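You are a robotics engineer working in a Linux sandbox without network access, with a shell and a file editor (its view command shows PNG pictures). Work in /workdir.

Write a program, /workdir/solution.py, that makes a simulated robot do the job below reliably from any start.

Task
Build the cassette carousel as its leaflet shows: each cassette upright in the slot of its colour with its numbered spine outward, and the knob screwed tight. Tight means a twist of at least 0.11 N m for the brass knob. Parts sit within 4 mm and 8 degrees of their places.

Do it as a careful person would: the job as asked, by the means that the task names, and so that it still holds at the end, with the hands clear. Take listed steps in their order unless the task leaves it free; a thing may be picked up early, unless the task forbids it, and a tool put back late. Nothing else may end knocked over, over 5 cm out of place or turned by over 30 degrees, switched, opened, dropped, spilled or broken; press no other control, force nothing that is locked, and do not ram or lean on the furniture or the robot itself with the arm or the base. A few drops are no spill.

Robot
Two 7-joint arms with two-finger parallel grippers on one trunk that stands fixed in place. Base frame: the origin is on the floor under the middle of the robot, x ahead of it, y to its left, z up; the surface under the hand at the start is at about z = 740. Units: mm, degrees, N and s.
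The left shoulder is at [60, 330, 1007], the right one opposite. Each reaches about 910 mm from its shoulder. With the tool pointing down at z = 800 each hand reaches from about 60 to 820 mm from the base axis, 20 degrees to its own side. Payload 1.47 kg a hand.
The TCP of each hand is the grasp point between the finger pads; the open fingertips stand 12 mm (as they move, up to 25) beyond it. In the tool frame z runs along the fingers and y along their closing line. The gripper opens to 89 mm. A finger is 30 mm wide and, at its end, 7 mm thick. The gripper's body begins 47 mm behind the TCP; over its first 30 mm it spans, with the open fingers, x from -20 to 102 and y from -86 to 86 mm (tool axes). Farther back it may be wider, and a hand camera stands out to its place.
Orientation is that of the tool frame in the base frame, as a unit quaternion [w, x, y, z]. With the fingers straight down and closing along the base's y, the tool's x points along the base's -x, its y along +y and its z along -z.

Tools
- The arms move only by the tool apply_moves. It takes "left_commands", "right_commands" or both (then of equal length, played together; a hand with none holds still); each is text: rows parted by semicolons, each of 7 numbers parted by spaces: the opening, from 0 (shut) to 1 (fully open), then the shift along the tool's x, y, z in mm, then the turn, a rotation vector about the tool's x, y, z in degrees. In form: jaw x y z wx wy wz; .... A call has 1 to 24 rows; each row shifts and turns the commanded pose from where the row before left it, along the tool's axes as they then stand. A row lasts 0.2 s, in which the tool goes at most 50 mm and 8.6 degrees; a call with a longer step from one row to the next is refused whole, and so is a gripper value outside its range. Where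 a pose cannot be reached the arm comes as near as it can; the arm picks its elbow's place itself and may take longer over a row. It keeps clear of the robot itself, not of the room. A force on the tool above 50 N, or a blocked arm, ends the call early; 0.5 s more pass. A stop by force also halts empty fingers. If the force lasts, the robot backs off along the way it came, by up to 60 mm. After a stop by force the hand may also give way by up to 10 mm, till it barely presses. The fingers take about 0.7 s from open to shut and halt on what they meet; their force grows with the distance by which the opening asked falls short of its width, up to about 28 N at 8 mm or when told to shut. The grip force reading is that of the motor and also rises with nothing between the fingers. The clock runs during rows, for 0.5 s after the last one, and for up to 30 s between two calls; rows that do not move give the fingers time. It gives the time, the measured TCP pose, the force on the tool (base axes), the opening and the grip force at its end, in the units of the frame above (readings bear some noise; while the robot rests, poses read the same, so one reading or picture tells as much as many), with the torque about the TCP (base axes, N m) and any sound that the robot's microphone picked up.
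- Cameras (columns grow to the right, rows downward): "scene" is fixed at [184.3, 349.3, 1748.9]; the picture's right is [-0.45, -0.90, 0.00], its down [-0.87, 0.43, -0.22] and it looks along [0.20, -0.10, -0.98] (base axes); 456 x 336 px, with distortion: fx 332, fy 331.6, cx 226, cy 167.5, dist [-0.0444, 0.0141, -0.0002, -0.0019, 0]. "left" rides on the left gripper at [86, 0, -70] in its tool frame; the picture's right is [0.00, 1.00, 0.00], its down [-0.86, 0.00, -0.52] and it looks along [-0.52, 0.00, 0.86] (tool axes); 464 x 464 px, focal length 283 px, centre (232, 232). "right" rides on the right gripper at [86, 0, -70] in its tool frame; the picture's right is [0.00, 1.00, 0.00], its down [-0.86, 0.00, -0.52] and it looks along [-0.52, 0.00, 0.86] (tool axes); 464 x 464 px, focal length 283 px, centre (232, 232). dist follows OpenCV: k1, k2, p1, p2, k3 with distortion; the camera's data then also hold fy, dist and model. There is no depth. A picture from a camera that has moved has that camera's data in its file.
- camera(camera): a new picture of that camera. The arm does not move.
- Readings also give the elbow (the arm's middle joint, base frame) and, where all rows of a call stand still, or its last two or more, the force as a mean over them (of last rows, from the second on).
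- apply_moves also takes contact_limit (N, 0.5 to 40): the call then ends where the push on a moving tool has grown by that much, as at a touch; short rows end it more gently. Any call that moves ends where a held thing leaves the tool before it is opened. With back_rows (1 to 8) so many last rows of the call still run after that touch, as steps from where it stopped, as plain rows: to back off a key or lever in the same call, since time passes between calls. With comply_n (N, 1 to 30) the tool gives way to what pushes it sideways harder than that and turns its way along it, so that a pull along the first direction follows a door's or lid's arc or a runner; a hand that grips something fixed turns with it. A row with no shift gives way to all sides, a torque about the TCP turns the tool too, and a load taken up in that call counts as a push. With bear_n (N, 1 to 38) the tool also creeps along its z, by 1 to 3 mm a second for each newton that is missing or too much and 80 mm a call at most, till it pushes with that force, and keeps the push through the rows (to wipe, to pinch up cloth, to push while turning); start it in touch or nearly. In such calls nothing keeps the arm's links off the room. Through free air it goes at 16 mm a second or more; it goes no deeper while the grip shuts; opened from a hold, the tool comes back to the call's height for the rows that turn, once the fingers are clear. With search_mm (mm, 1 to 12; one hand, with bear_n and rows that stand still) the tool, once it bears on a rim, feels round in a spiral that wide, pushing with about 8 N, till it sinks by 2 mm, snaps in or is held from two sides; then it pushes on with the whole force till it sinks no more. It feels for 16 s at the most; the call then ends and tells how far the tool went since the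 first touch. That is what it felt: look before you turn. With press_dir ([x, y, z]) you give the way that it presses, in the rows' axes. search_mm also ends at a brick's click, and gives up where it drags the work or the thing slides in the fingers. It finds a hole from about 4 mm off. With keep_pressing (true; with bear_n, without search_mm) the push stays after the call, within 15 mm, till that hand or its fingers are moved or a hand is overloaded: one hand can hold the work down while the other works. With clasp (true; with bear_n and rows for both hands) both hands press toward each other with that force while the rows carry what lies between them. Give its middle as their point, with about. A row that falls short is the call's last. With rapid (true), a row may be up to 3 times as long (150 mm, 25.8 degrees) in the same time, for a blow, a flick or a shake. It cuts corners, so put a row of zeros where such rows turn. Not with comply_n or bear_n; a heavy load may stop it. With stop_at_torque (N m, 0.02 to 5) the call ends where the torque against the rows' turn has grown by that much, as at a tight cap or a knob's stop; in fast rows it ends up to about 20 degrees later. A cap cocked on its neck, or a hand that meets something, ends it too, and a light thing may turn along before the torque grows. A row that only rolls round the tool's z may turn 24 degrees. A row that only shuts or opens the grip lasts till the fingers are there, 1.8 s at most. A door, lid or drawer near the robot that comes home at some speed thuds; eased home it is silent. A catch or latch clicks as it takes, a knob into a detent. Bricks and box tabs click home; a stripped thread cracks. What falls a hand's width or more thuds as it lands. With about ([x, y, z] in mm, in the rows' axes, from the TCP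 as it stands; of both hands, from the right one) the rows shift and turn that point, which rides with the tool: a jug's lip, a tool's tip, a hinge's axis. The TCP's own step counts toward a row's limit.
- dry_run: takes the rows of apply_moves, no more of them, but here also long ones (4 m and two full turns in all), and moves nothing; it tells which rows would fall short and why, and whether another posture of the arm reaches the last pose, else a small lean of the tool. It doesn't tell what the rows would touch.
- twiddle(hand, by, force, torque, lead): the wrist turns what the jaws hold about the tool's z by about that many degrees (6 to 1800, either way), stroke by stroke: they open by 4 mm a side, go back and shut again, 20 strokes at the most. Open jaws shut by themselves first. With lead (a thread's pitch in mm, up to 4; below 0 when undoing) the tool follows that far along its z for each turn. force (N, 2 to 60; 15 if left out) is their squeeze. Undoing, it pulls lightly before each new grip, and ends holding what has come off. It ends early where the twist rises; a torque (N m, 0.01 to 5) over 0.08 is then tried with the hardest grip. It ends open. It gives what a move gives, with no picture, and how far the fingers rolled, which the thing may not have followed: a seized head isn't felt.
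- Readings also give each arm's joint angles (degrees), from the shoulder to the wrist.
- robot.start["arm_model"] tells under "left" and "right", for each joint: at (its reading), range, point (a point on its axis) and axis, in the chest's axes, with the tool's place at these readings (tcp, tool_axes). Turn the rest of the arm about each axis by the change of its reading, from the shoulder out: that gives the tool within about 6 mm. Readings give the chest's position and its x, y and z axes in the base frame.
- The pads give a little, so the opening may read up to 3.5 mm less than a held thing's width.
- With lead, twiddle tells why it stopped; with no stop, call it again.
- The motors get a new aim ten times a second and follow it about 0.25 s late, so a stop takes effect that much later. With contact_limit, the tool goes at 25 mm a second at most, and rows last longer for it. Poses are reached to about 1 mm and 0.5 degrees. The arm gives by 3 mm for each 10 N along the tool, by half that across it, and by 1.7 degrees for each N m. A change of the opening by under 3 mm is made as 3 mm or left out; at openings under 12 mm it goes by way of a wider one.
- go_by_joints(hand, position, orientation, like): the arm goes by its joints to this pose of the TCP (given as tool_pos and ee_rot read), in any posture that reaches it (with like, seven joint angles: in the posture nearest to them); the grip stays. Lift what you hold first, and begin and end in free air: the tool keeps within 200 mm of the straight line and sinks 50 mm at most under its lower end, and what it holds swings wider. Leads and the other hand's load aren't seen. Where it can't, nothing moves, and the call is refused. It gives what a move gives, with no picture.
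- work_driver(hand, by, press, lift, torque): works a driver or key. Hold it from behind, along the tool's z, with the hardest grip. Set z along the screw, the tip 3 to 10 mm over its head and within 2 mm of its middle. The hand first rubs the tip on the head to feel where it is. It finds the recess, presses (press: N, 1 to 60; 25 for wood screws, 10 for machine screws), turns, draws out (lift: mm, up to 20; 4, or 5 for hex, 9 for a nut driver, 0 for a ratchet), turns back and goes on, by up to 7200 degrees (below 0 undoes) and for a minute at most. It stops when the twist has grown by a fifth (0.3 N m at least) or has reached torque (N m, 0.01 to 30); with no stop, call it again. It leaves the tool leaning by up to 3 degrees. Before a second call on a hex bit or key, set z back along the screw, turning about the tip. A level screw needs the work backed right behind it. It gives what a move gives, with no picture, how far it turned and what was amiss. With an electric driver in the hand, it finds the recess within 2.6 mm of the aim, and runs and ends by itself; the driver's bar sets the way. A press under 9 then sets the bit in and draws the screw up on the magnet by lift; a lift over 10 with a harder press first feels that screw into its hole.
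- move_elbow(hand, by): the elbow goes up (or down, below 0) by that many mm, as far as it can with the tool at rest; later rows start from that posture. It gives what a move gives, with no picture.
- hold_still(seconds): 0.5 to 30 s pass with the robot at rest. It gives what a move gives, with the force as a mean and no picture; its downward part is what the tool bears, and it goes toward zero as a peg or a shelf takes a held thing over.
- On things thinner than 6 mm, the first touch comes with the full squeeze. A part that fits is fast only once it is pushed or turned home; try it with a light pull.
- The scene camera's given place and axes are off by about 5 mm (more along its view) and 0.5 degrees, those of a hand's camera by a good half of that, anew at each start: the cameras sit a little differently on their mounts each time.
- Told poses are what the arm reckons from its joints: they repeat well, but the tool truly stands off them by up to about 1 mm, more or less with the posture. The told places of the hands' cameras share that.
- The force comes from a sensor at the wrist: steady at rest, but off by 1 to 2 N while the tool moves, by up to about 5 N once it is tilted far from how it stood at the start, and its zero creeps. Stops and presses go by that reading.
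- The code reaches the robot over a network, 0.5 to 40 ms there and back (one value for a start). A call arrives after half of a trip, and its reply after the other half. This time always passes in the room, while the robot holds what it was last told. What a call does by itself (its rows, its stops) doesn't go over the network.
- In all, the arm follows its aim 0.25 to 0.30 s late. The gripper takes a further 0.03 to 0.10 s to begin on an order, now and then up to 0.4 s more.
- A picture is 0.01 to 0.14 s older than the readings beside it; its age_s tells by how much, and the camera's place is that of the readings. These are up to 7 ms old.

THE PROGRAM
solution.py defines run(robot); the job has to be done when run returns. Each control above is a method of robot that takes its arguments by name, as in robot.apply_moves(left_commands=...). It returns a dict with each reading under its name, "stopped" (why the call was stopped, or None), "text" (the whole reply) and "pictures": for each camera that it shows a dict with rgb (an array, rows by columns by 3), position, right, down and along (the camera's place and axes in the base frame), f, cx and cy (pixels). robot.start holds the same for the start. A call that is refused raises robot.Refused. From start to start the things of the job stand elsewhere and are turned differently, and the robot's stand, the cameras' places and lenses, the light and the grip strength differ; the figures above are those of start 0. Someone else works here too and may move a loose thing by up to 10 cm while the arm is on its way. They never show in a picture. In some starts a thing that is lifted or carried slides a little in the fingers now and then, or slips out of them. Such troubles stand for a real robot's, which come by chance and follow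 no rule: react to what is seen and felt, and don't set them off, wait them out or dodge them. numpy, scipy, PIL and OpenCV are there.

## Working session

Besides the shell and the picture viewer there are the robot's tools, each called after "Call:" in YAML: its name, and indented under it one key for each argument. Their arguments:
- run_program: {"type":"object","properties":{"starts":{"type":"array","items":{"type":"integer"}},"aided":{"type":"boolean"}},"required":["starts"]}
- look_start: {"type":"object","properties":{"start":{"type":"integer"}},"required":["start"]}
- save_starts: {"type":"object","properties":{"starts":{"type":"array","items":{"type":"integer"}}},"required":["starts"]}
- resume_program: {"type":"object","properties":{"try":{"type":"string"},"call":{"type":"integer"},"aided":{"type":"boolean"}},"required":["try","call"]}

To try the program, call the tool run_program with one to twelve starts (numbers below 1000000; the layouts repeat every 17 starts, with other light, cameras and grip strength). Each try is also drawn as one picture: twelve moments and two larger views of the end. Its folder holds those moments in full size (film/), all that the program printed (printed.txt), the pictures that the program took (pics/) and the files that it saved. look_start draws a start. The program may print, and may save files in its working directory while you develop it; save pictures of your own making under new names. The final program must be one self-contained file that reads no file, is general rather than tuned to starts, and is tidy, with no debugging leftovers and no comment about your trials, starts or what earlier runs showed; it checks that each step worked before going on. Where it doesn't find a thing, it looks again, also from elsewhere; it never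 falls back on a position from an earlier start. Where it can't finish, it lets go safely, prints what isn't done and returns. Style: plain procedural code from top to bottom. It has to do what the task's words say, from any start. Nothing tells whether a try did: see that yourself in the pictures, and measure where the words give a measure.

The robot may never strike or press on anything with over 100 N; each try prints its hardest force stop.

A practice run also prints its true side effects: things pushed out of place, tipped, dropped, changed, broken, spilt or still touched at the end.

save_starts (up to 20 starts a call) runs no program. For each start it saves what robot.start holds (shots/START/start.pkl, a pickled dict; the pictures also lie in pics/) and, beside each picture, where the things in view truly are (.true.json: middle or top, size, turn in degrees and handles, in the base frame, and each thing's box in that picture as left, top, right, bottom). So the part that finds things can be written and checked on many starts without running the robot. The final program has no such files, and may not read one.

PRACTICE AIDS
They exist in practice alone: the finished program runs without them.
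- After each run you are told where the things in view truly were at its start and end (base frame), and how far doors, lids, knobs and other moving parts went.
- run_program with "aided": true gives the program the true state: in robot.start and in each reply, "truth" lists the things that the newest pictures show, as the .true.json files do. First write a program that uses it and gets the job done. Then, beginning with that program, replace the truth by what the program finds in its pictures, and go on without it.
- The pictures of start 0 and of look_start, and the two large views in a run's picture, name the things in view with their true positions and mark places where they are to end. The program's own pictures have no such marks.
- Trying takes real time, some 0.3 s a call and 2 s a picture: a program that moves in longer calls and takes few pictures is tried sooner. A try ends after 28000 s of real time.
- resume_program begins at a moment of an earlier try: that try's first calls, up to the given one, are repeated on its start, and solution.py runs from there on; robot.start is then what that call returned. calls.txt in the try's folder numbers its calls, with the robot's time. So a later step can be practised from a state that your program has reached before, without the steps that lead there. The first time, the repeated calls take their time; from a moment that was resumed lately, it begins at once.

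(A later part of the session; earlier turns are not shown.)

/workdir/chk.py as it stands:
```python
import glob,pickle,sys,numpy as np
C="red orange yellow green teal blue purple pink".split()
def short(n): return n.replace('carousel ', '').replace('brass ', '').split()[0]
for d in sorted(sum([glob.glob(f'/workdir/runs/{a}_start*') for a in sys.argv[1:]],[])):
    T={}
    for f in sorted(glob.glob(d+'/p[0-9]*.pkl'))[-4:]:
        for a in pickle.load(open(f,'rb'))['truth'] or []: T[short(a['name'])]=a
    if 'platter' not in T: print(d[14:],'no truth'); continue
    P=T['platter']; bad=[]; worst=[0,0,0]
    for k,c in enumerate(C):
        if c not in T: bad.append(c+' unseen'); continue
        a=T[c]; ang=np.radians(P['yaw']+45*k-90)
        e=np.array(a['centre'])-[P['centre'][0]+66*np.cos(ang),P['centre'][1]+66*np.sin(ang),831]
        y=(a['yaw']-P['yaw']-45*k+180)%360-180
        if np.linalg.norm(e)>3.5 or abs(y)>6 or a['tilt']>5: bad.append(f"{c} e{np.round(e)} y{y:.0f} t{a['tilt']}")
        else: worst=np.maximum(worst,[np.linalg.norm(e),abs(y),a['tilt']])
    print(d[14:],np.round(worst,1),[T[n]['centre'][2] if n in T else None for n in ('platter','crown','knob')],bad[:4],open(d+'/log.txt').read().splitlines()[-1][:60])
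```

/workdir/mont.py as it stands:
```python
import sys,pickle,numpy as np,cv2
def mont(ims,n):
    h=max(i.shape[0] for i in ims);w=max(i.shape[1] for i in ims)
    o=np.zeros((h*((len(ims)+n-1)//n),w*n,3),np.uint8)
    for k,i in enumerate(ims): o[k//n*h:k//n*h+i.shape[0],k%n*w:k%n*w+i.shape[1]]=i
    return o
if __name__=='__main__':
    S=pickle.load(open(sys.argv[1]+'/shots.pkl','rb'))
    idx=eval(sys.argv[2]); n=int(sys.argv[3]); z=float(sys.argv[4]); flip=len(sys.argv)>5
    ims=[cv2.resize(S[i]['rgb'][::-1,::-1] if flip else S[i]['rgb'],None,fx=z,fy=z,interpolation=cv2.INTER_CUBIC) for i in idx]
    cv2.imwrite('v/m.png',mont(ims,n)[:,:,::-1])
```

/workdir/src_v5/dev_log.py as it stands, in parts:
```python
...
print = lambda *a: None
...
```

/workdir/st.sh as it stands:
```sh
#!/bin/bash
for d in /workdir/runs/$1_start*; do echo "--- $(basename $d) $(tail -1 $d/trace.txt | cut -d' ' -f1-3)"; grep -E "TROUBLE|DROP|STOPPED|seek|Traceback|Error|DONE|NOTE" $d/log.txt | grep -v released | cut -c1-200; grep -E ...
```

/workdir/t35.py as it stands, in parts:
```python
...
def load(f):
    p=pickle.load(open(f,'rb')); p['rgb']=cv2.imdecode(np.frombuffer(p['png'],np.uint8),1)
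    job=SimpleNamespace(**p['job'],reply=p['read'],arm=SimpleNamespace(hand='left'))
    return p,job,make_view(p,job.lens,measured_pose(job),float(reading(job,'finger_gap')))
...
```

Call:
run_program:
  starts: [47,48,49,50,51,52,53,54,55,56,57,58]
  aided: true

```text
start 47: the program ran to its end; ended at 972 s after 615 calls; force stops 0; side effects: none; picture: runs/041_start47/film.png
truly, at the start (base frame, mm): carousel foot middle [652.0, 71.0, 831.0], turned -168.0 degrees; brass bearing middle [502.0, 446.0, 745.0], turned -70.0 degrees; carousel platter middle [687.0, -158.0, 763.0], turned -14.0 degrees; red cassette case middle [702.0, 348.0, 798.0], turned -90.0 degrees; orange cassette case middle [598.0, 302.0, 798.0], turned -90.0 degrees; yellow cassette case middle [702.0, 256.0, 798.0], turned -90.0 degrees; green cassette case middle [598.0, 394.0, 798.0], turned -90.0 degrees; teal cassette case middle [598.0, 256.0, 798.0], turned -90.0 degrees; blue cassette case middle [702.0, 302.0, 798.0], turned -90.0 degrees; purple cassette case middle [598.0, 348.0, 798.0], turned -90.0 degrees; pink cassette case middle [702.0, 394.0, 798.0], turned -90.0 degrees; carousel column middle [492.0, 332.0, 776.0], turned -128.0 degrees; carousel crown middle [483.0, -57.0, 750.0], turned 157.0 degrees; brass knob middle [643.0, 206.0, 755.0], turned 55.0 degrees; lantern post middle [505.0, -317.0, 828.0], turned -90.0 degrees; lantern post middle [505.0, -369.0, 828.0], turned 90.0 degrees
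truly, at the end (base frame, mm): carousel platter middle [651.0, 71.0, 794.0], turned 16.0 degrees; red cassette case middle [669.0, 6.0, 831.0], turned 16.0 degrees; orange cassette case middle [709.0, 38.0, 831.0], turned 61.0 degrees; yellow cassette case middle [714.0, 87.0, 831.0], turned 106.0 degrees; green cassette case middle [684.0, 127.0, 831.0], turned 151.0 degrees; teal cassette case middle [633.0, 134.0, 831.0], turned -164.0 degrees; blue cassette case middle [593.0, 104.0, 831.0], turned -119.0 degrees; purple cassette case middle [587.0, 53.0, 831.0], turned -75.0 degrees; pink cassette case middle [618.0, 13.0, 831.0], turned -29.0 degrees; carousel crown middle [651.0, 71.0, 899.0], turned 146.0 degrees; brass knob middle [652.0, 71.0, 925.0], turned 177.0 degrees; lantern post middle [505.0, -473.0, 828.0], turned -90.0 degrees; lantern post middle [505.0, -421.0, 828.0], turned 0.0 degrees; lantern post middle [505.0, -369.0, 828.0], turned 90.0 degrees; brass post cap middle [475.0, -575.0, 753.0], turned 90.0 degrees; lantern post middle [505.0, -317.0, 828.0], turned -90.0 degrees

start 48: the program ran to its end; ended at 891 s after 563 calls; force stops 0; side effects: none; picture: runs/041_start48/film.png
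truly, at the start (base frame, mm): carousel foot middle [568.0, 87.0, 831.0], turned -10.0 degrees; brass bearing middle [420.0, 146.0, 745.0], turned 93.0 degrees; carousel platter middle [595.0, -131.0, 763.0], turned 93.0 degrees; red cassette case middle [602.0, 348.0, 798.0], turned -90.0 degrees; orange cassette case middle [498.0, 302.0, 798.0], turned -90.0 degrees; yellow cassette case middle [602.0, 256.0, 798.0], turned -90.0 degrees; green cassette case middle [498.0, 394.0, 798.0], turned -90.0 degrees; teal cassette case middle [498.0, 256.0, 798.0], turned -90.0 degrees; blue cassette case middle [602.0, 302.0, 798.0], turned -90.0 degrees; purple cassette case middle [498.0, 348.0, 798.0], turned -90.0 degrees; pink cassette case middle [602.0, 394.0, 798.0], turned -90.0 degrees; carousel column middle [400.0, 222.0, 776.0], turned 129.0 degrees; carousel crown middle [406.0, -120.0, 750.0], turned -137.0 degrees; brass knob middle [406.0, 356.0, 755.0], turned 178.0 degrees; paper panel middle [523.0, -350.0, 811.0], turned -90.0 degrees; paper panel middle [567.0, -350.0, 811.0], turned -90.0 degrees
truly, at the end (base frame, mm): carousel platter middle [614.0, 57.0, 794.0], turned -13.0 degrees; red cassette case middle [598.0, -7.0, 831.0], turned -13.0 degrees; orange cassette case middle [648.0, 1.0, 831.0], turned 32.0 degrees; yellow cassette case middle [677.0, 41.0, 831.0], turned 77.0 degrees; green cassette case middle [670.0, 91.0, 831.0], turned 122.0 degrees; teal cassette case middle [630.0, 122.0, 831.0], turned 167.0 degrees; blue cassette case middle [579.0, 114.0, 831.0], turned -148.0 degrees; purple cassette case middle [549.0, 73.0, 831.0], turned -104.0 degrees; pink cassette case middle [557.0, 23.0, 831.0], turned -58.0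 degrees; carousel crown middle [614.0, 56.0, 899.0], turned -126.0 degrees; brass knob middle [614.0, 57.0, 925.0], turned -39.0 degrees; lantern post middle [405.0, -473.0, 828.0], turned -90.0 degrees; lantern post middle [405.0, -421.0, 828.0], turned 0.0 degrees; lantern post middle [405.0, -369.0, 828.0], turned 90.0 degrees; brass post cap middle [375.0, -575.0, 753.0], turned 90.0 degrees; lantern post middle [405.0, -317.0, 828.0], turned -90.0 degrees

start 49: the program ran to its end; ended at 1329 s after 870 calls; force stops 0; side effects: none; picture: runs/041_start49/film.png
truly, at the start (base frame, mm): carousel foot middle [686.0, 87.0, 831.0], turned 58.0 degrees; brass bearing middle [528.0, 173.0, 745.0], turned -165.0 degrees; carousel platter middle [683.0, -162.0, 763.0], turned -96.0 degrees; red cassette case middle [702.0, 348.0, 798.0], turned -90.0 degrees; orange cassette case middle [598.0, 302.0, 798.0], turned -90.0 degrees; yellow cassette case middle [702.0, 256.0, 798.0], turned -90.0 degrees; green cassette case middle [598.0, 394.0, 798.0], turned -90.0 degrees; teal cassette case middle [598.0, 256.0, 798.0], turned -90.0 degrees; blue cassette case middle [702.0, 302.0, 798.0], turned -90.0 degrees; purple cassette case middle [598.0, 348.0, 798.0], turned -90.0 degrees; pink cassette case middle [702.0, 394.0, 798.0], turned -90.0 degrees; carousel column middle [483.0, 89.0, 776.0], turned 65.0 degrees; carousel crown middle [490.0, -23.0, 750.0], turned 88.0 degrees; brass knob middle [501.0, 458.0, 755.0], turned 148.0 degrees; lantern post middle [505.0, -317.0, 828.0], turned -90.0 degrees; lantern post middle [505.0, -369.0, 828.0], turned 90.0 degrees
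truly, at the end (base frame, mm): carousel platter middle [624.0, 27.0, 794.0], turned -11.0 degrees; red cassette case middle [610.0, -37.0, 831.0], turned -11.0 degrees; orange cassette case middle [659.0, -28.0, 831.0], turned 34.0 degrees; yellow cassette case middle [688.0, 13.0, 831.0], turned 78.0 degrees; green cassette case middle [679.0, 62.0, 831.0], turned 123.0 degrees; teal cassette case middle [638.0, 91.0, 831.0], turned 168.0 degrees; blue cassette case middle [588.0, 82.0, 831.0], turned -146.0 degrees; purple cassette case middle [559.0, 41.0, 831.0], turned -102.0 degrees; pink cassette case middle [568.0, -9.0, 831.0], turned -56.0 degrees; carousel crown middle [625.0, 27.0, 899.0], turned 69.0 degrees; brass knob middle [624.0, 27.0, 925.0], turned -21.0 degrees; lantern post middle [505.0, -473.0, 828.0], turned -90.0 degrees; lantern post middle [505.0, -421.0, 828.0], turned 0.0 degrees; lantern post middle [505.0, -369.0, 828.0], turned 90.0 degrees; brass post cap middle [475.0, -575.0, 753.0], turned 90.0 degrees; lantern post middle [505.0, -317.0, 828.0], turned -90.0 degrees

start 50: the program ran to its end; ended at 1038 s after 662 calls; force stops 0; side effects: none; picture: runs/041_start50/film.png
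truly, at the start (base frame, mm): carousel foot middle [649.0, 139.0, 831.0], turned 82.0 degrees; brass bearing middle [517.0, 119.0, 745.0], turned -142.0 degrees; carousel platter middle [636.0, -69.0, 763.0], turned -88.0 degrees; red cassette case middle [702.0, 348.0, 798.0], turned -90.0 degrees; orange cassette case middle [598.0, 302.0, 798.0], turned -90.0 degrees; yellow cassette case middle [702.0, 256.0, 798.0], turned -90.0 degrees; green cassette case middle [598.0, 394.0, 798.0], turned -90.0 degrees; teal cassette case middle [598.0, 256.0, 798.0], turned -90.0 degrees; blue cassette case middle [702.0, 302.0, 798.0], turned -90.0 degrees; purple cassette case middle [598.0, 348.0, 798.0], turned -90.0 degrees; pink cassette case middle [702.0, 394.0, 798.0], turned -90.0 degrees; carousel column middle [805.0, 70.0, 776.0], turned -177.0 degrees; carousel crown middle [465.0, -16.0, 750.0], turned 179.0 degrees; brass knob middle [487.0, 301.0, 755.0], turned -64.0 degrees; lantern post middle [505.0, -317.0, 828.0], turned -90.0 degrees; lantern post middle [505.0, -369.0, 828.0], turned 90.0 degrees
truly, at the end (base frame, mm): carousel platter middle [681.0, 111.0, 794.0], turned 27.0 degrees; red cassette case middle [711.0, 52.0, 831.0], turned 28.0 degrees; orange cassette case middle [743.0, 90.0, 831.0], turned 72.0 degrees; yellow cassette case middle [739.0, 140.0, 831.0], turned 117.0 degrees; green cassette case middle [702.0, 173.0, 831.0], turned 162.0 degrees; teal cassette case middle [652.0, 169.0, 831.0], turned -153.0 degrees; blue cassette case middle [618.0, 131.0, 831.0], turned -107.0 degrees; purple cassette case middle [622.0, 80.0, 831.0], turned -63.0 degrees; pink cassette case middle [660.0, 47.0, 831.0], turned -18.0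 degrees; carousel crown middle [681.0, 110.0, 899.0], turned -110.0 degrees; brass knob middle [682.0, 111.0, 925.0], turned 37.0 degrees; lantern post middle [505.0, -473.0, 828.0], turned -90.0 degrees; lantern post middle [505.0, -421.0, 828.0], turned 0.0 degrees; lantern post middle [505.0, -369.0, 828.0], turned 90.0 degrees; brass post cap middle [475.0, -575.0, 753.0], turned 90.0 degrees; lantern post middle [505.0, -317.0, 828.0], turned -90.0 degrees

start 51: the program ran to its end; ended at 876 s after 541 calls; force stops 0; side effects: none; picture: runs/041_start51/film.png
truly, at the start (base frame, mm): carousel foot middle [453.0, 192.0, 831.0], turned -90.0 degrees; brass bearing middle [307.0, 283.0, 745.0], turned -145.0 degrees; carousel platter middle [448.0, -33.0, 763.0], turned -97.0 degrees; red cassette case middle [502.0, 448.0, 798.0], turned -90.0 degrees; orange cassette case middle [398.0, 402.0, 798.0], turned -90.0 degrees; yellow cassette case middle [502.0, 356.0, 798.0], turned -90.0 degrees; green cassette case middle [398.0, 494.0, 798.0], turned -90.0 degrees; teal cassette case middle [398.0, 356.0, 798.0], turned -90.0 degrees; blue cassette case middle [502.0, 402.0, 798.0], turned -90.0 degrees; purple cassette case middle [398.0, 448.0, 798.0], turned -90.0 degrees; pink cassette case middle [502.0, 494.0, 798.0], turned -90.0 degrees; carousel column middle [274.0, 416.0, 776.0], turned -122.0 degrees; carousel crown middle [261.0, 157.0, 750.0], turned -84.0 degrees; brass knob middle [344.0, 168.0, 755.0], turned 77.0 degrees; carousel leaflet middle [704.0, 145.0, 873.0], turned -94.0 degrees; paper panel middle [467.0, -250.0, 811.0], turned -90.0 degrees
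truly, at the end (base frame, mm): carousel platter middle [453.0, 192.0, 794.0], turned -149.0 degrees; red cassette case middle [419.0, 249.0, 831.0], turned -149.0 degrees; orange cassette case middle [389.0, 208.0, 831.0], turned -104.0 degrees; yellow cassette case middle [397.0, 158.0, 831.0], turned -59.0 degrees; green cassette case middle [437.0, 128.0, 831.0], turned -14.0 degrees; teal cassette case middle [488.0, 135.0, 831.0], turned 31.0 degrees; blue cassette case middle [517.0, 176.0, 831.0], turned 77.0 degrees; purple cassette case middle [510.0, 226.0, 831.0], turned 121.0 degrees; pink cassette case middle [469.0, 257.0, 831.0], turned 166.0 degrees; carousel crown middle [453.0, 192.0, 899.0], turned -125.0 degrees; brass knob middle [453.0, 192.0, 925.0], turned 50.0 degrees; brass post cap middle [275.0, -475.0, 753.0], turned 90.0 degrees; brass post cap middle [335.0, -495.0, 753.0], turned 90.0 degrees; carousel leaflet middle [704.0, 145.0, 873.0], turned -94.0 degrees; lantern post middle [305.0, -321.0, 828.0], turned 0.0 degrees; lantern post middle [305.0, -269.0, 828.0], turned 90.0 degrees

start 52: the program ran to its end; ended at 995 s after 644 calls; force stops 0; side effects: none; picture: runs/041_start52/film.png
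truly, at the start (base frame, mm): carousel foot middle [682.0, 126.0, 831.0], turned 112.0 degrees; brass bearing middle [524.0, 370.0, 745.0], turned -12.0 degrees; carousel platter middle [712.0, -112.0, 763.0], turned -81.0 degrees; red cassette case middle [752.0, 398.0, 798.0], turned -90.0 degrees; orange cassette case middle [648.0, 352.0, 798.0], turned -90.0 degrees; yellow cassette case middle [752.0, 306.0, 798.0], turned -90.0 degrees; green cassette case middle [648.0, 444.0, 798.0], turned -90.0 degrees; teal cassette case middle [648.0, 306.0, 798.0], turned -90.0 degrees; blue cassette case middle [752.0, 352.0, 798.0], turned -90.0 degrees; purple cassette case middle [648.0, 398.0, 798.0], turned -90.0 degrees; pink cassette case middle [752.0, 444.0, 798.0], turned -90.0 degrees; carousel column middle [841.0, 184.0, 776.0], turned 166.0 degrees; carousel crown middle [523.0, 97.0, 750.0], turned -61.0 degrees; brass knob middle [487.0, 303.0, 755.0], turned 2.0 degrees; lantern post middle [555.0, -267.0, 828.0], turned -90.0 degrees; lantern post middle [555.0, -319.0, 828.0], turned 90.0 degrees
truly, at the end (base frame, mm): carousel platter middle [682.0, 126.0, 794.0], turned 5.0 degrees; red cassette case middle [687.0, 60.0, 831.0], turned 6.0 degrees; orange cassette case middle [732.0, 84.0, 831.0], turned 50.0 degrees; yellow cassette case middle [747.0, 132.0, 831.0], turned 95.0 degrees; green cassette case middle [724.0, 176.0, 831.0], turned 139.0 degrees; teal cassette case middle [676.0, 192.0, 831.0], turned -175.0 degrees; blue cassette case middle [630.0, 169.0, 831.0], turned -130.0 degrees; purple cassette case middle [615.0, 120.0, 831.0], turned -85.0 degrees; pink cassette case middle [639.0, 75.0, 831.0], turned -40.0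 degrees; carousel crown middle [682.0, 126.0, 899.0], turned -72.0 degrees; brass knob middle [682.0, 126.0, 925.0], turned 34.0 degrees; lantern post middle [555.0, -423.0, 828.0], turned -90.0 degrees; brass post cap middle [525.0, -525.0, 753.0], turned 90.0 degrees; lantern post middle [555.0, -371.0, 828.0], turned 0.0 degrees

start 53: the program ran to its end; ended at 963 s after 609 calls; force stops 0; side effects: none; picture: runs/041_start53/film.png
truly, at the start (base frame, mm): carousel foot middle [586.0, 102.0, 831.0], turned -112.0 degrees; brass bearing middle [431.0, 84.0, 745.0], turned -126.0 degrees; carousel platter middle [703.0, -145.0, 763.0], turned -86.0 degrees; red cassette case middle [702.0, 348.0, 798.0], turned -90.0 degrees; orange cassette case middle [598.0, 302.0, 798.0], turned -90.0 degrees; yellow cassette case middle [702.0, 256.0, 798.0], turned -90.0 degrees; green cassette case middle [598.0, 394.0, 798.0], turned -90.0 degrees; teal cassette case middle [598.0, 256.0, 798.0], turned -90.0 degrees; blue cassette case middle [702.0, 302.0, 798.0], turned -90.0 degrees; purple cassette case middle [598.0, 348.0, 798.0], turned -90.0 degrees; pink cassette case middle [702.0, 394.0, 798.0], turned -90.0 degrees; carousel column middle [493.0, 384.0, 776.0], turned -35.0 degrees; carousel crown middle [479.0, -74.0, 750.0], turned 22.0 degrees; brass knob middle [802.0, 411.0, 755.0], turned -110.0 degrees; paper panel middle [623.0, -350.0, 811.0], turned -90.0 degrees; paper panel middle [667.0, -350.0, 811.0], turned -90.0 degrees
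truly, at the end (base frame, mm): carousel platter middle [586.0, 103.0, 794.0], turned -45.0 degrees; red cassette case middle [539.0, 57.0, 831.0], turned -46.0 degrees; orange cassette case middle [585.0, 36.0, 831.0], turned 0.0 degrees; yellow cassette case middle [632.0, 57.0, 831.0], turned 45.0 degrees; green cassette case middle [651.0, 102.0, 831.0], turned 89.0 degrees; teal cassette case middle [633.0, 148.0, 831.0], turned 135.0 degrees; blue cassette case middle [587.0, 169.0, 831.0], turned 179.0 degrees; purple cassette case middle [540.0, 150.0, 831.0], turned -136.0 degrees; pink cassette case middle [519.0, 103.0, 831.0], turned -91.0 degrees; carousel crown middle [587.0, 102.0, 899.0], turned 22.0 degrees; brass knob middle [586.0, 102.0, 925.0], turned 124.0 degrees; lantern post middle [505.0, -473.0, 828.0], turned -90.0 degrees; lantern post middle [505.0, -421.0, 828.0], turned 0.0 degrees; lantern post middle [505.0, -369.0, 828.0], turned 90.0 degrees; brass post cap middle [475.0, -575.0, 753.0], turned 90.0 degrees; lantern post middle [505.0, -317.0, 828.0], turned -90.0 degrees

start 54: the program ran to its end; ended at 984 s after 611 calls; force stops 0; side effects: none; picture: runs/041_start54/film.png
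truly, at the start (base frame, mm): carousel foot middle [648.0, 89.0, 831.0], turned -90.0 degrees; brass bearing middle [685.0, 205.0, 745.0], turned 2.0 degrees; carousel platter middle [510.0, -147.0, 763.0], turned 98.0 degrees; red cassette case middle [652.0, 348.0, 798.0], turned -90.0 degrees; orange cassette case middle [548.0, 302.0, 798.0], turned -90.0 degrees; yellow cassette case middle [652.0, 256.0, 798.0], turned -90.0 degrees; green cassette case middle [548.0, 394.0, 798.0], turned -90.0 degrees; teal cassette case middle [548.0, 256.0, 798.0], turned -90.0 degrees; blue cassette case middle [652.0, 302.0, 798.0], turned -90.0 degrees; purple cassette case middle [548.0, 348.0, 798.0], turned -90.0 degrees; pink cassette case middle [652.0, 394.0, 798.0], turned -90.0 degrees; carousel column middle [464.0, 193.0, 776.0], turned 4.0 degrees; carousel crown middle [485.0, 60.0, 750.0], turned -114.0 degrees; brass knob middle [452.0, 418.0, 755.0], turned 141.0 degrees; lantern post middle [455.0, -317.0, 828.0], turned -90.0 degrees; lantern post middle [455.0, -369.0, 828.0], turned 90.0 degrees
truly, at the end (base frame, mm): carousel platter middle [633.0, 90.0, 794.0], turned 156.0 degrees; red cassette case middle [659.0, 151.0, 831.0], turned 156.0 degrees; orange cassette case middle [608.0, 152.0, 831.0], turned -159.0 degrees; yellow cassette case middle [572.0, 116.0, 831.0], turned -114.0 degrees; green cassette case middle [571.0, 66.0, 831.0], turned -69.0 degrees; teal cassette case middle [607.0, 29.0, 831.0], turned -24.0 degrees; blue cassette case middle [657.0, 29.0, 831.0], turned 22.0 degrees; purple cassette case middle [694.0, 64.0, 831.0], turned 66.0 degrees; pink cassette case middle [695.0, 115.0, 831.0], turned 111.0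 degrees; carousel crown middle [633.0, 90.0, 899.0], turned -53.0 degrees; brass knob middle [634.0, 90.0, 925.0], turned 133.0 degrees; lantern post middle [455.0, -473.0, 828.0], turned -90.0 degrees; lantern post middle [455.0, -421.0, 828.0], turned 0.0 degrees; lantern post middle [455.0, -369.0, 828.0], turned 90.0 degrees; brass post cap middle [425.0, -575.0, 753.0], turned 90.0 degrees; lantern post middle [455.0, -317.0, 828.0], turned -90.0 degrees

start 55: the program ran to its end; ended at 924 s after 571 calls; force stops 0; side effects: none; picture: runs/041_start55/film.png
truly, at the start (base frame, mm): carousel foot middle [587.0, 112.0, 831.0], turned -17.0 degrees; brass bearing middle [783.0, 81.0, 745.0], turned -120.0 degrees; carousel platter middle [645.0, -122.0, 763.0], turned -103.0 degrees; red cassette case middle [702.0, 348.0, 798.0], turned -90.0 degrees; orange cassette case middle [598.0, 302.0, 798.0], turned -90.0 degrees; yellow cassette case middle [702.0, 256.0, 798.0], turned -90.0 degrees; green cassette case middle [598.0, 394.0, 798.0], turned -90.0 degrees; teal cassette case middle [598.0, 256.0, 798.0], turned -90.0 degrees; blue cassette case middle [702.0, 302.0, 798.0], turned -90.0 degrees; purple cassette case middle [598.0, 348.0, 798.0], turned -90.0 degrees; pink cassette case middle [702.0, 394.0, 798.0], turned -90.0 degrees; carousel column middle [464.0, 319.0, 776.0], turned -176.0 degrees; carousel crown middle [733.0, 173.0, 750.0], turned -99.0 degrees; brass knob middle [564.0, 459.0, 755.0], turned 83.0 degrees; lantern post middle [505.0, -317.0, 828.0], turned -90.0 degrees; paper panel middle [623.0, -350.0, 811.0], turned -90.0 degrees
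truly, at the end (base frame, mm): carousel platter middle [587.0, 112.0, 794.0], turned 145.0 degrees; red cassette case middle [624.0, 166.0, 831.0], turned 145.0 degrees; orange cassette case middle [575.0, 177.0, 831.0], turned -170.0 degrees; yellow cassette case middle [533.0, 150.0, 831.0], turned -125.0 degrees; green cassette case middle [522.0, 101.0, 831.0], turned -80.0 degrees; teal cassette case middle [549.0, 57.0, 831.0], turned -35.0 degrees; blue cassette case middle [598.0, 48.0, 831.0], turned 10.0 degrees; purple cassette case middle [640.0, 75.0, 831.0], turned 56.0 degrees; pink cassette case middle [651.0, 124.0, 831.0], turned 100.0 degrees; carousel crown middle [587.0, 112.0, 899.0], turned -98.0 degrees; brass knob middle [587.0, 112.0, 925.0], turned -76.0 degrees; lantern post middle [505.0, -473.0, 828.0], turned -90.0 degrees; lantern post middle [505.0, -421.0, 828.0], turned 0.0 degrees; lantern post middle [505.0, -369.0, 828.0], turned 90.0 degrees; brass post cap middle [475.0, -575.0, 753.0], turned 90.0 degrees; lantern post middle [505.0, -317.0, 828.0], turned -90.0 degrees

start 56: the program ran to its end; ended at 1233 s after 761 calls; force stops 0; side effects: none; picture: runs/041_start56/film.png
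truly, at the start (base frame, mm): carousel foot middle [610.0, 86.0, 831.0], turned -171.0 degrees; brass bearing middle [757.0, 137.0, 745.0], turned 64.0 degrees; carousel platter middle [687.0, -142.0, 763.0], turned -107.0 degrees; red cassette case middle [702.0, 348.0, 798.0], turned -90.0 degrees; orange cassette case middle [598.0, 302.0, 798.0], turned -90.0 degrees; yellow cassette case middle [702.0, 256.0, 798.0], turned -90.0 degrees; green cassette case middle [598.0, 394.0, 798.0], turned -90.0 degrees; teal cassette case middle [598.0, 256.0, 798.0], turned -90.0 degrees; blue cassette case middle [702.0, 302.0, 798.0], turned -90.0 degrees; purple cassette case middle [598.0, 348.0, 798.0], turned -90.0 degrees; pink cassette case middle [702.0, 394.0, 798.0], turned -90.0 degrees; carousel column middle [727.0, 211.0, 776.0], turned -136.0 degrees; carousel crown middle [487.0, -137.0, 750.0], turned -83.0 degrees; brass knob middle [460.0, 291.0, 755.0], turned 149.0 degrees; lantern post middle [505.0, -317.0, 828.0], turned -90.0 degrees; lantern post middle [505.0, -369.0, 828.0], turned 90.0 degrees
truly, at the end (base frame, mm): carousel platter middle [610.0, 86.0, 794.0], turned -179.0 degrees; red cassette case middle [608.0, 153.0, 831.0], turned -179.0 degrees; orange cassette case middle [562.0, 132.0, 831.0], turned -134.0 degrees; yellow cassette case middle [544.0, 85.0, 831.0], turned -89.0 degrees; green cassette case middle [565.0, 39.0, 831.0], turned -43.0 degrees; teal cassette case middle [612.0, 21.0, 831.0], turned 2.0 degrees; blue cassette case middle [657.0, 42.0, 831.0], turned 46.0 degrees; purple cassette case middle [676.0, 89.0, 831.0], turned 92.0 degrees; pink cassette case middle [655.0, 134.0, 831.0], turned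 136.0 degrees; carousel crown middle [610.0, 87.0, 899.0], turned -63.0 degrees; brass knob middle [610.0, 86.0, 925.0], turned -179.0 degrees; lantern post middle [505.0, -473.0, 828.0], turned -90.0 degrees; lantern post middle [505.0, -421.0, 828.0], turned 0.0 degrees; lantern post middle [505.0, -369.0, 828.0], turned 90.0 degrees; brass post cap middle [475.0, -575.0, 753.0], turned 90.0 degrees; lantern post middle [505.0, -317.0, 828.0], turned -90.0 degrees

start 57: the program ran to its end; ended at 1137 s after 706 calls; force stops 0; side effects: none; picture: runs/041_start57/film.png
truly, at the start (base frame, mm): carousel foot middle [702.0, 216.0, 831.0], turned 3.0 degrees; brass bearing middle [587.0, 230.0, 745.0], turned 101.0 degrees; carousel platter middle [689.0, -62.0, 763.0], turned -83.0 degrees; red cassette case middle [702.0, 448.0, 798.0], turned -90.0 degrees; orange cassette case middle [598.0, 402.0, 798.0], turned -90.0 degrees; yellow cassette case middle [702.0, 356.0, 798.0], turned -90.0 degrees; green cassette case middle [598.0, 494.0, 798.0], turned -90.0 degrees; teal cassette case middle [598.0, 356.0, 798.0], turned -90.0 degrees; blue cassette case middle [702.0, 402.0, 798.0], turned -90.0 degrees; purple cassette case middle [598.0, 448.0, 798.0], turned -90.0 degrees; pink cassette case middle [702.0, 494.0, 798.0], turned -90.0 degrees; carousel column middle [506.0, 458.0, 776.0], turned -38.0 degrees; carousel crown middle [481.0, 117.0, 750.0], turned -149.0 degrees; brass knob middle [505.0, 380.0, 755.0], turned 11.0 degrees; lantern post middle [505.0, -217.0, 828.0], turned -90.0 degrees; lantern post middle [505.0, -269.0, 828.0], turned 90.0 degrees
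truly, at the end (base frame, mm): carousel platter middle [702.0, 216.0, 794.0], turned -1.0 degrees; red cassette case middle [700.0, 150.0, 831.0], turned -1.0 degrees; orange cassette case middle [746.0, 168.0, 831.0], turned 44.0 degrees; yellow cassette case middle [767.0, 214.0, 831.0], turned 88.0 degrees; green cassette case middle [749.0, 261.0, 831.0], turned 133.0 degrees; teal cassette case middle [704.0, 282.0, 831.0], turned 179.0 degrees; blue cassette case middle [656.0, 264.0, 831.0], turned -136.0 degrees; purple cassette case middle [635.0, 218.0, 831.0], turned -92.0 degrees; pink cassette case middle [654.0, 170.0, 831.0], turned -47.0 degrees; carousel crown middle [702.0, 216.0, 899.0], turned -79.0 degrees; brass knob middle [702.0, 216.0, 925.0], turned 113.0 degrees; lantern post middle [505.0, -373.0, 828.0], turned -90.0 degrees; brass post cap middle [475.0, -475.0, 753.0], turned 90.0 degrees; lantern post middle [505.0, -321.0, 828.0], turned 0.0 degrees; brass post cap middle [535.0, -495.0, 753.0], turned 90.0 degrees

start 58: the program ran to its end; ended at 857 s after 524 calls; force stops 0; side effects: none; picture: runs/041_start58/film.png
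truly, at the start (base frame, mm): carousel foot middle [485.0, 109.0, 831.0], turned -112.0 degrees; brass bearing middle [280.0, 338.0, 745.0], turned -163.0 degrees; carousel platter middle [476.0, -118.0, 763.0], turned -84.0 degrees; red cassette case middle [502.0, 348.0, 798.0], turned -90.0 degrees; orange cassette case middle [398.0, 302.0, 798.0], turned -90.0 degrees; yellow cassette case middle [502.0, 256.0, 798.0], turned -90.0 degrees; green cassette case middle [398.0, 394.0, 798.0], turned -90.0 degrees; teal cassette case middle [398.0, 256.0, 798.0], turned -90.0 degrees; blue cassette case middle [502.0, 302.0, 798.0], turned -90.0 degrees; purple cassette case middle [398.0, 348.0, 798.0], turned -90.0 degrees; pink cassette case middle [502.0, 394.0, 798.0], turned -90.0 degrees; carousel column middle [237.0, 180.0, 776.0], turned -180.0 degrees; carousel crown middle [282.0, -79.0, 750.0], turned -36.0 degrees; brass knob middle [322.0, 208.0, 755.0], turned -115.0 degrees; carousel leaflet middle [740.0, 123.0, 873.0], turned -88.0 degrees; paper panel middle [467.0, -350.0, 811.0], turned -90.0 degrees
truly, at the end (base frame, mm): carousel platter middle [485.0, 110.0, 794.0], turned 159.0 degrees; red cassette case middle [508.0, 171.0, 831.0], turned 160.0 degrees; orange cassette case middle [457.0, 170.0, 831.0], turned -156.0 degrees; yellow cassette case middle [423.0, 133.0, 831.0], turned -110.0 degrees; green cassette case middle [425.0, 82.0, 831.0], turned -64.0 degrees; teal cassette case middle [462.0, 48.0, 831.0], turned -21.0 degrees; blue cassette case middle [512.0, 50.0, 831.0], turned 24.0 degrees; purple cassette case middle [546.0, 87.0, 831.0], turned 70.0 degrees; pink cassette case middle [545.0, 137.0, 831.0],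 turned 114.0 degrees; carousel crown middle [485.0, 110.0, 899.0], turned -6.0 degrees; brass knob middle [485.0, 109.0, 925.0], turned -73.0 degrees; lantern post middle [305.0, -473.0, 828.0], turned -90.0 degrees; lantern post middle [305.0, -421.0, 828.0], turned 0.0 degrees; lantern post middle [305.0, -369.0, 828.0], turned 90.0 degrees; brass post cap middle [275.0, -575.0, 753.0], turned 90.0 degrees; brass post cap middle [335.0, -595.0, 753.0], turned 90.0 degrees
```

```bash
cd /workdir; ./st.sh 041 | grep -v "^  grip"; python3 chk.py 041
```

```text
--- 041_start47 615 972.2 1097
DONE []
--- 041_start48 563 890.6 1035
DONE []
  relocate foot 0.6 [614.6  56.8 740. ] 0. moved [-0.39 -0.41]
--- 041_start49 869 1328.7 1260
TROUBLE the red left the fingers
TROUBLE the blue left the fingers
    NOTE by rows [ 33.5   8.3  -2.5 124.8  43.5   0.3   1.4] [ 46.5  -3.9   0.1 146.7  85.6 -34.5 -50.9]
TROUBLE the blue left the fingers
DONE []
--- 041_start50 662 1037.8 1099
TROUBLE the fingers didn't close on the foot as they should
DONE []
--- 041_start51 541 876.1 952
DONE []
--- 041_start52 644 994.7 1082
DONE []
--- 041_start53 609 963.4 999
TROUBLE the bearing left the fingers
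TROUBLE the fingers didn't close on the knob as they should
DONE []
--- 041_start54 611 983.6 1056
DONE []
--- 041_start55 571 923.8 981
DONE []
--- 041_start56 761 1233.4 1233
TROUBLE the green left the fingers
DONE []
--- 041_start57 706 1137.4 1170
TROUBLE the blue left the fingers
DONE []
--- 041_start58 524 856.6 955
DONE []
041_start47 [2.2 1.  0. ] [794.0, 899.0, 925.0] [] DONE []
041_start48 [1.7 1.  0. ] [794.0, 899.0, 925.0] [] DONE []
041_start49 [1.9 1.  0. ] [794.0, 899.0, 925.0] [] DONE []
041_start50 [2. 1. 0.] [794.0, 899.0, 925.0] [] DONE []
041_start51 [1.1 1.  0. ] [794.0, 899.0, 925.0] [] DONE []
041_start52 [1.6 1.  0. ] [794.0, 899.0, 925.0] [] DONE []
041_start53 [1.7 1.  0. ] [794.0, 899.0, 925.0] [] DONE []
041_start54 [1.4 1.  0. ] [794.0, 899.0, 925.0] [] DONE []
041_start55 [1.4 1.  0. ] [794.0, 899.0, 925.0] [] DONE []
041_start56 [1.9 1.  0. ] [794.0, 899.0, 925.0] [] DONE []
041_start57 [1.9 1.  0. ] [794.0, 899.0, 925.0] [] DONE []
041_start58 [1.2 2.  0. ] [794.0, 899.0, 925.0] [] DONE []
```

```bash
cd /workdir && ls v | head -50; ls runs/005_start8 runs/003_start7 | head -40
```

```text
a.txt
b.txt
bad10.png
bad11.png
c0.pkl
c0_0.pkl
c0_1.pkl
c0_2.pkl
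c1.pkl
c1_0.pkl
c1_1.pkl
c1_2.pkl
held.pkl
l1.png
m.png
m0.txt
m1.png
m10.txt
m2.png
ma.txt
mb.txt
mock.txt
o1.txt
o2.txt
r1.png
sc1.png
sc2.png
runs/003_start7:
calls.txt
film.png
printed.txt
shots.pkl
solution.py

runs/005_start8:
calls.txt
film.png
printed.txt
shots.pkl
solution.py
```

View /workdir/v/l1.png

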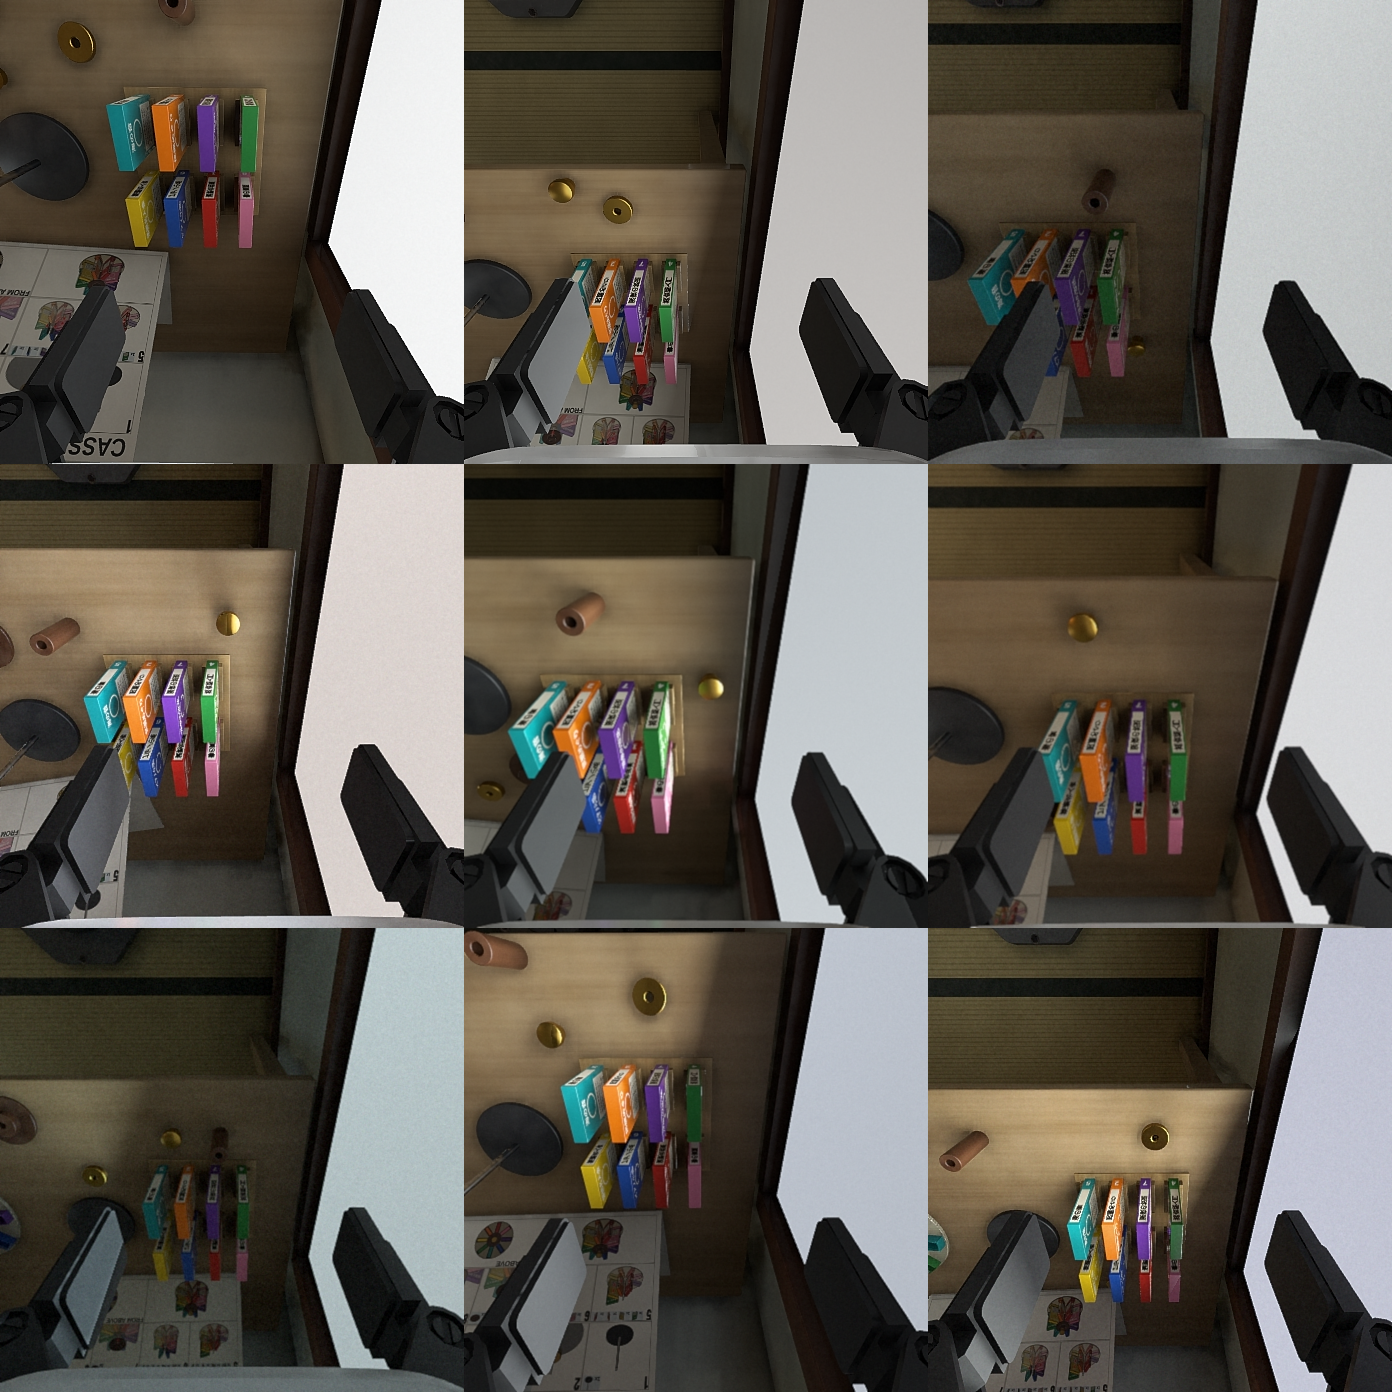

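```bash
cd /workdir && python3 - <<'E'
import pickle,glob
for f in sorted(glob.glob('runs/00*/shots.pkl')):
    S=pickle.load(open(f,'rb')); print(f,len(S),[s.get('tag') for s in S][:30])
E
```

```text
runs/003_start7/shots.pkl 7 ['', '', '', '', '', '', '']
runs/004_start7/shots.pkl 15 ['platter top', 'platter top close', 'platter obl', 'crown top', 'crown side', 'bearing top', 'column top', 'spindle top', 'spindle side', 'spindle side', 'spindle side', 'rack', 'rack', 'rack', 'rack']
runs/005_start8/shots.pkl 9 ['xz open', 'xz .45', 'yz .45', 'yz open', 'yz .18', 'yz 0', 'xz .45', 'yz .45', 'yz open']
runs/006_start7/shots.pkl 7 ['held bearing', 'bearing over', 'bearing over', 'bearing on', 'pre platter', 'held platter', 'platter over']
runs/007_start24/shots.pkl 7 ['', '', '', '', 'bearing over', 'bearing over', 'bearing on']
runs/007_start7/shots.pkl 4 ['', '', '', '']
runs/008_start24/shots.pkl 3 ['tip', 'tip', 'bearing on']
runs/009_start24/shots.pkl 1 ['']
```

```bash
cd /workdir && python3 mont.py runs/003_start7 "range(6)" 3 1.1
```

```text
(no output)
```

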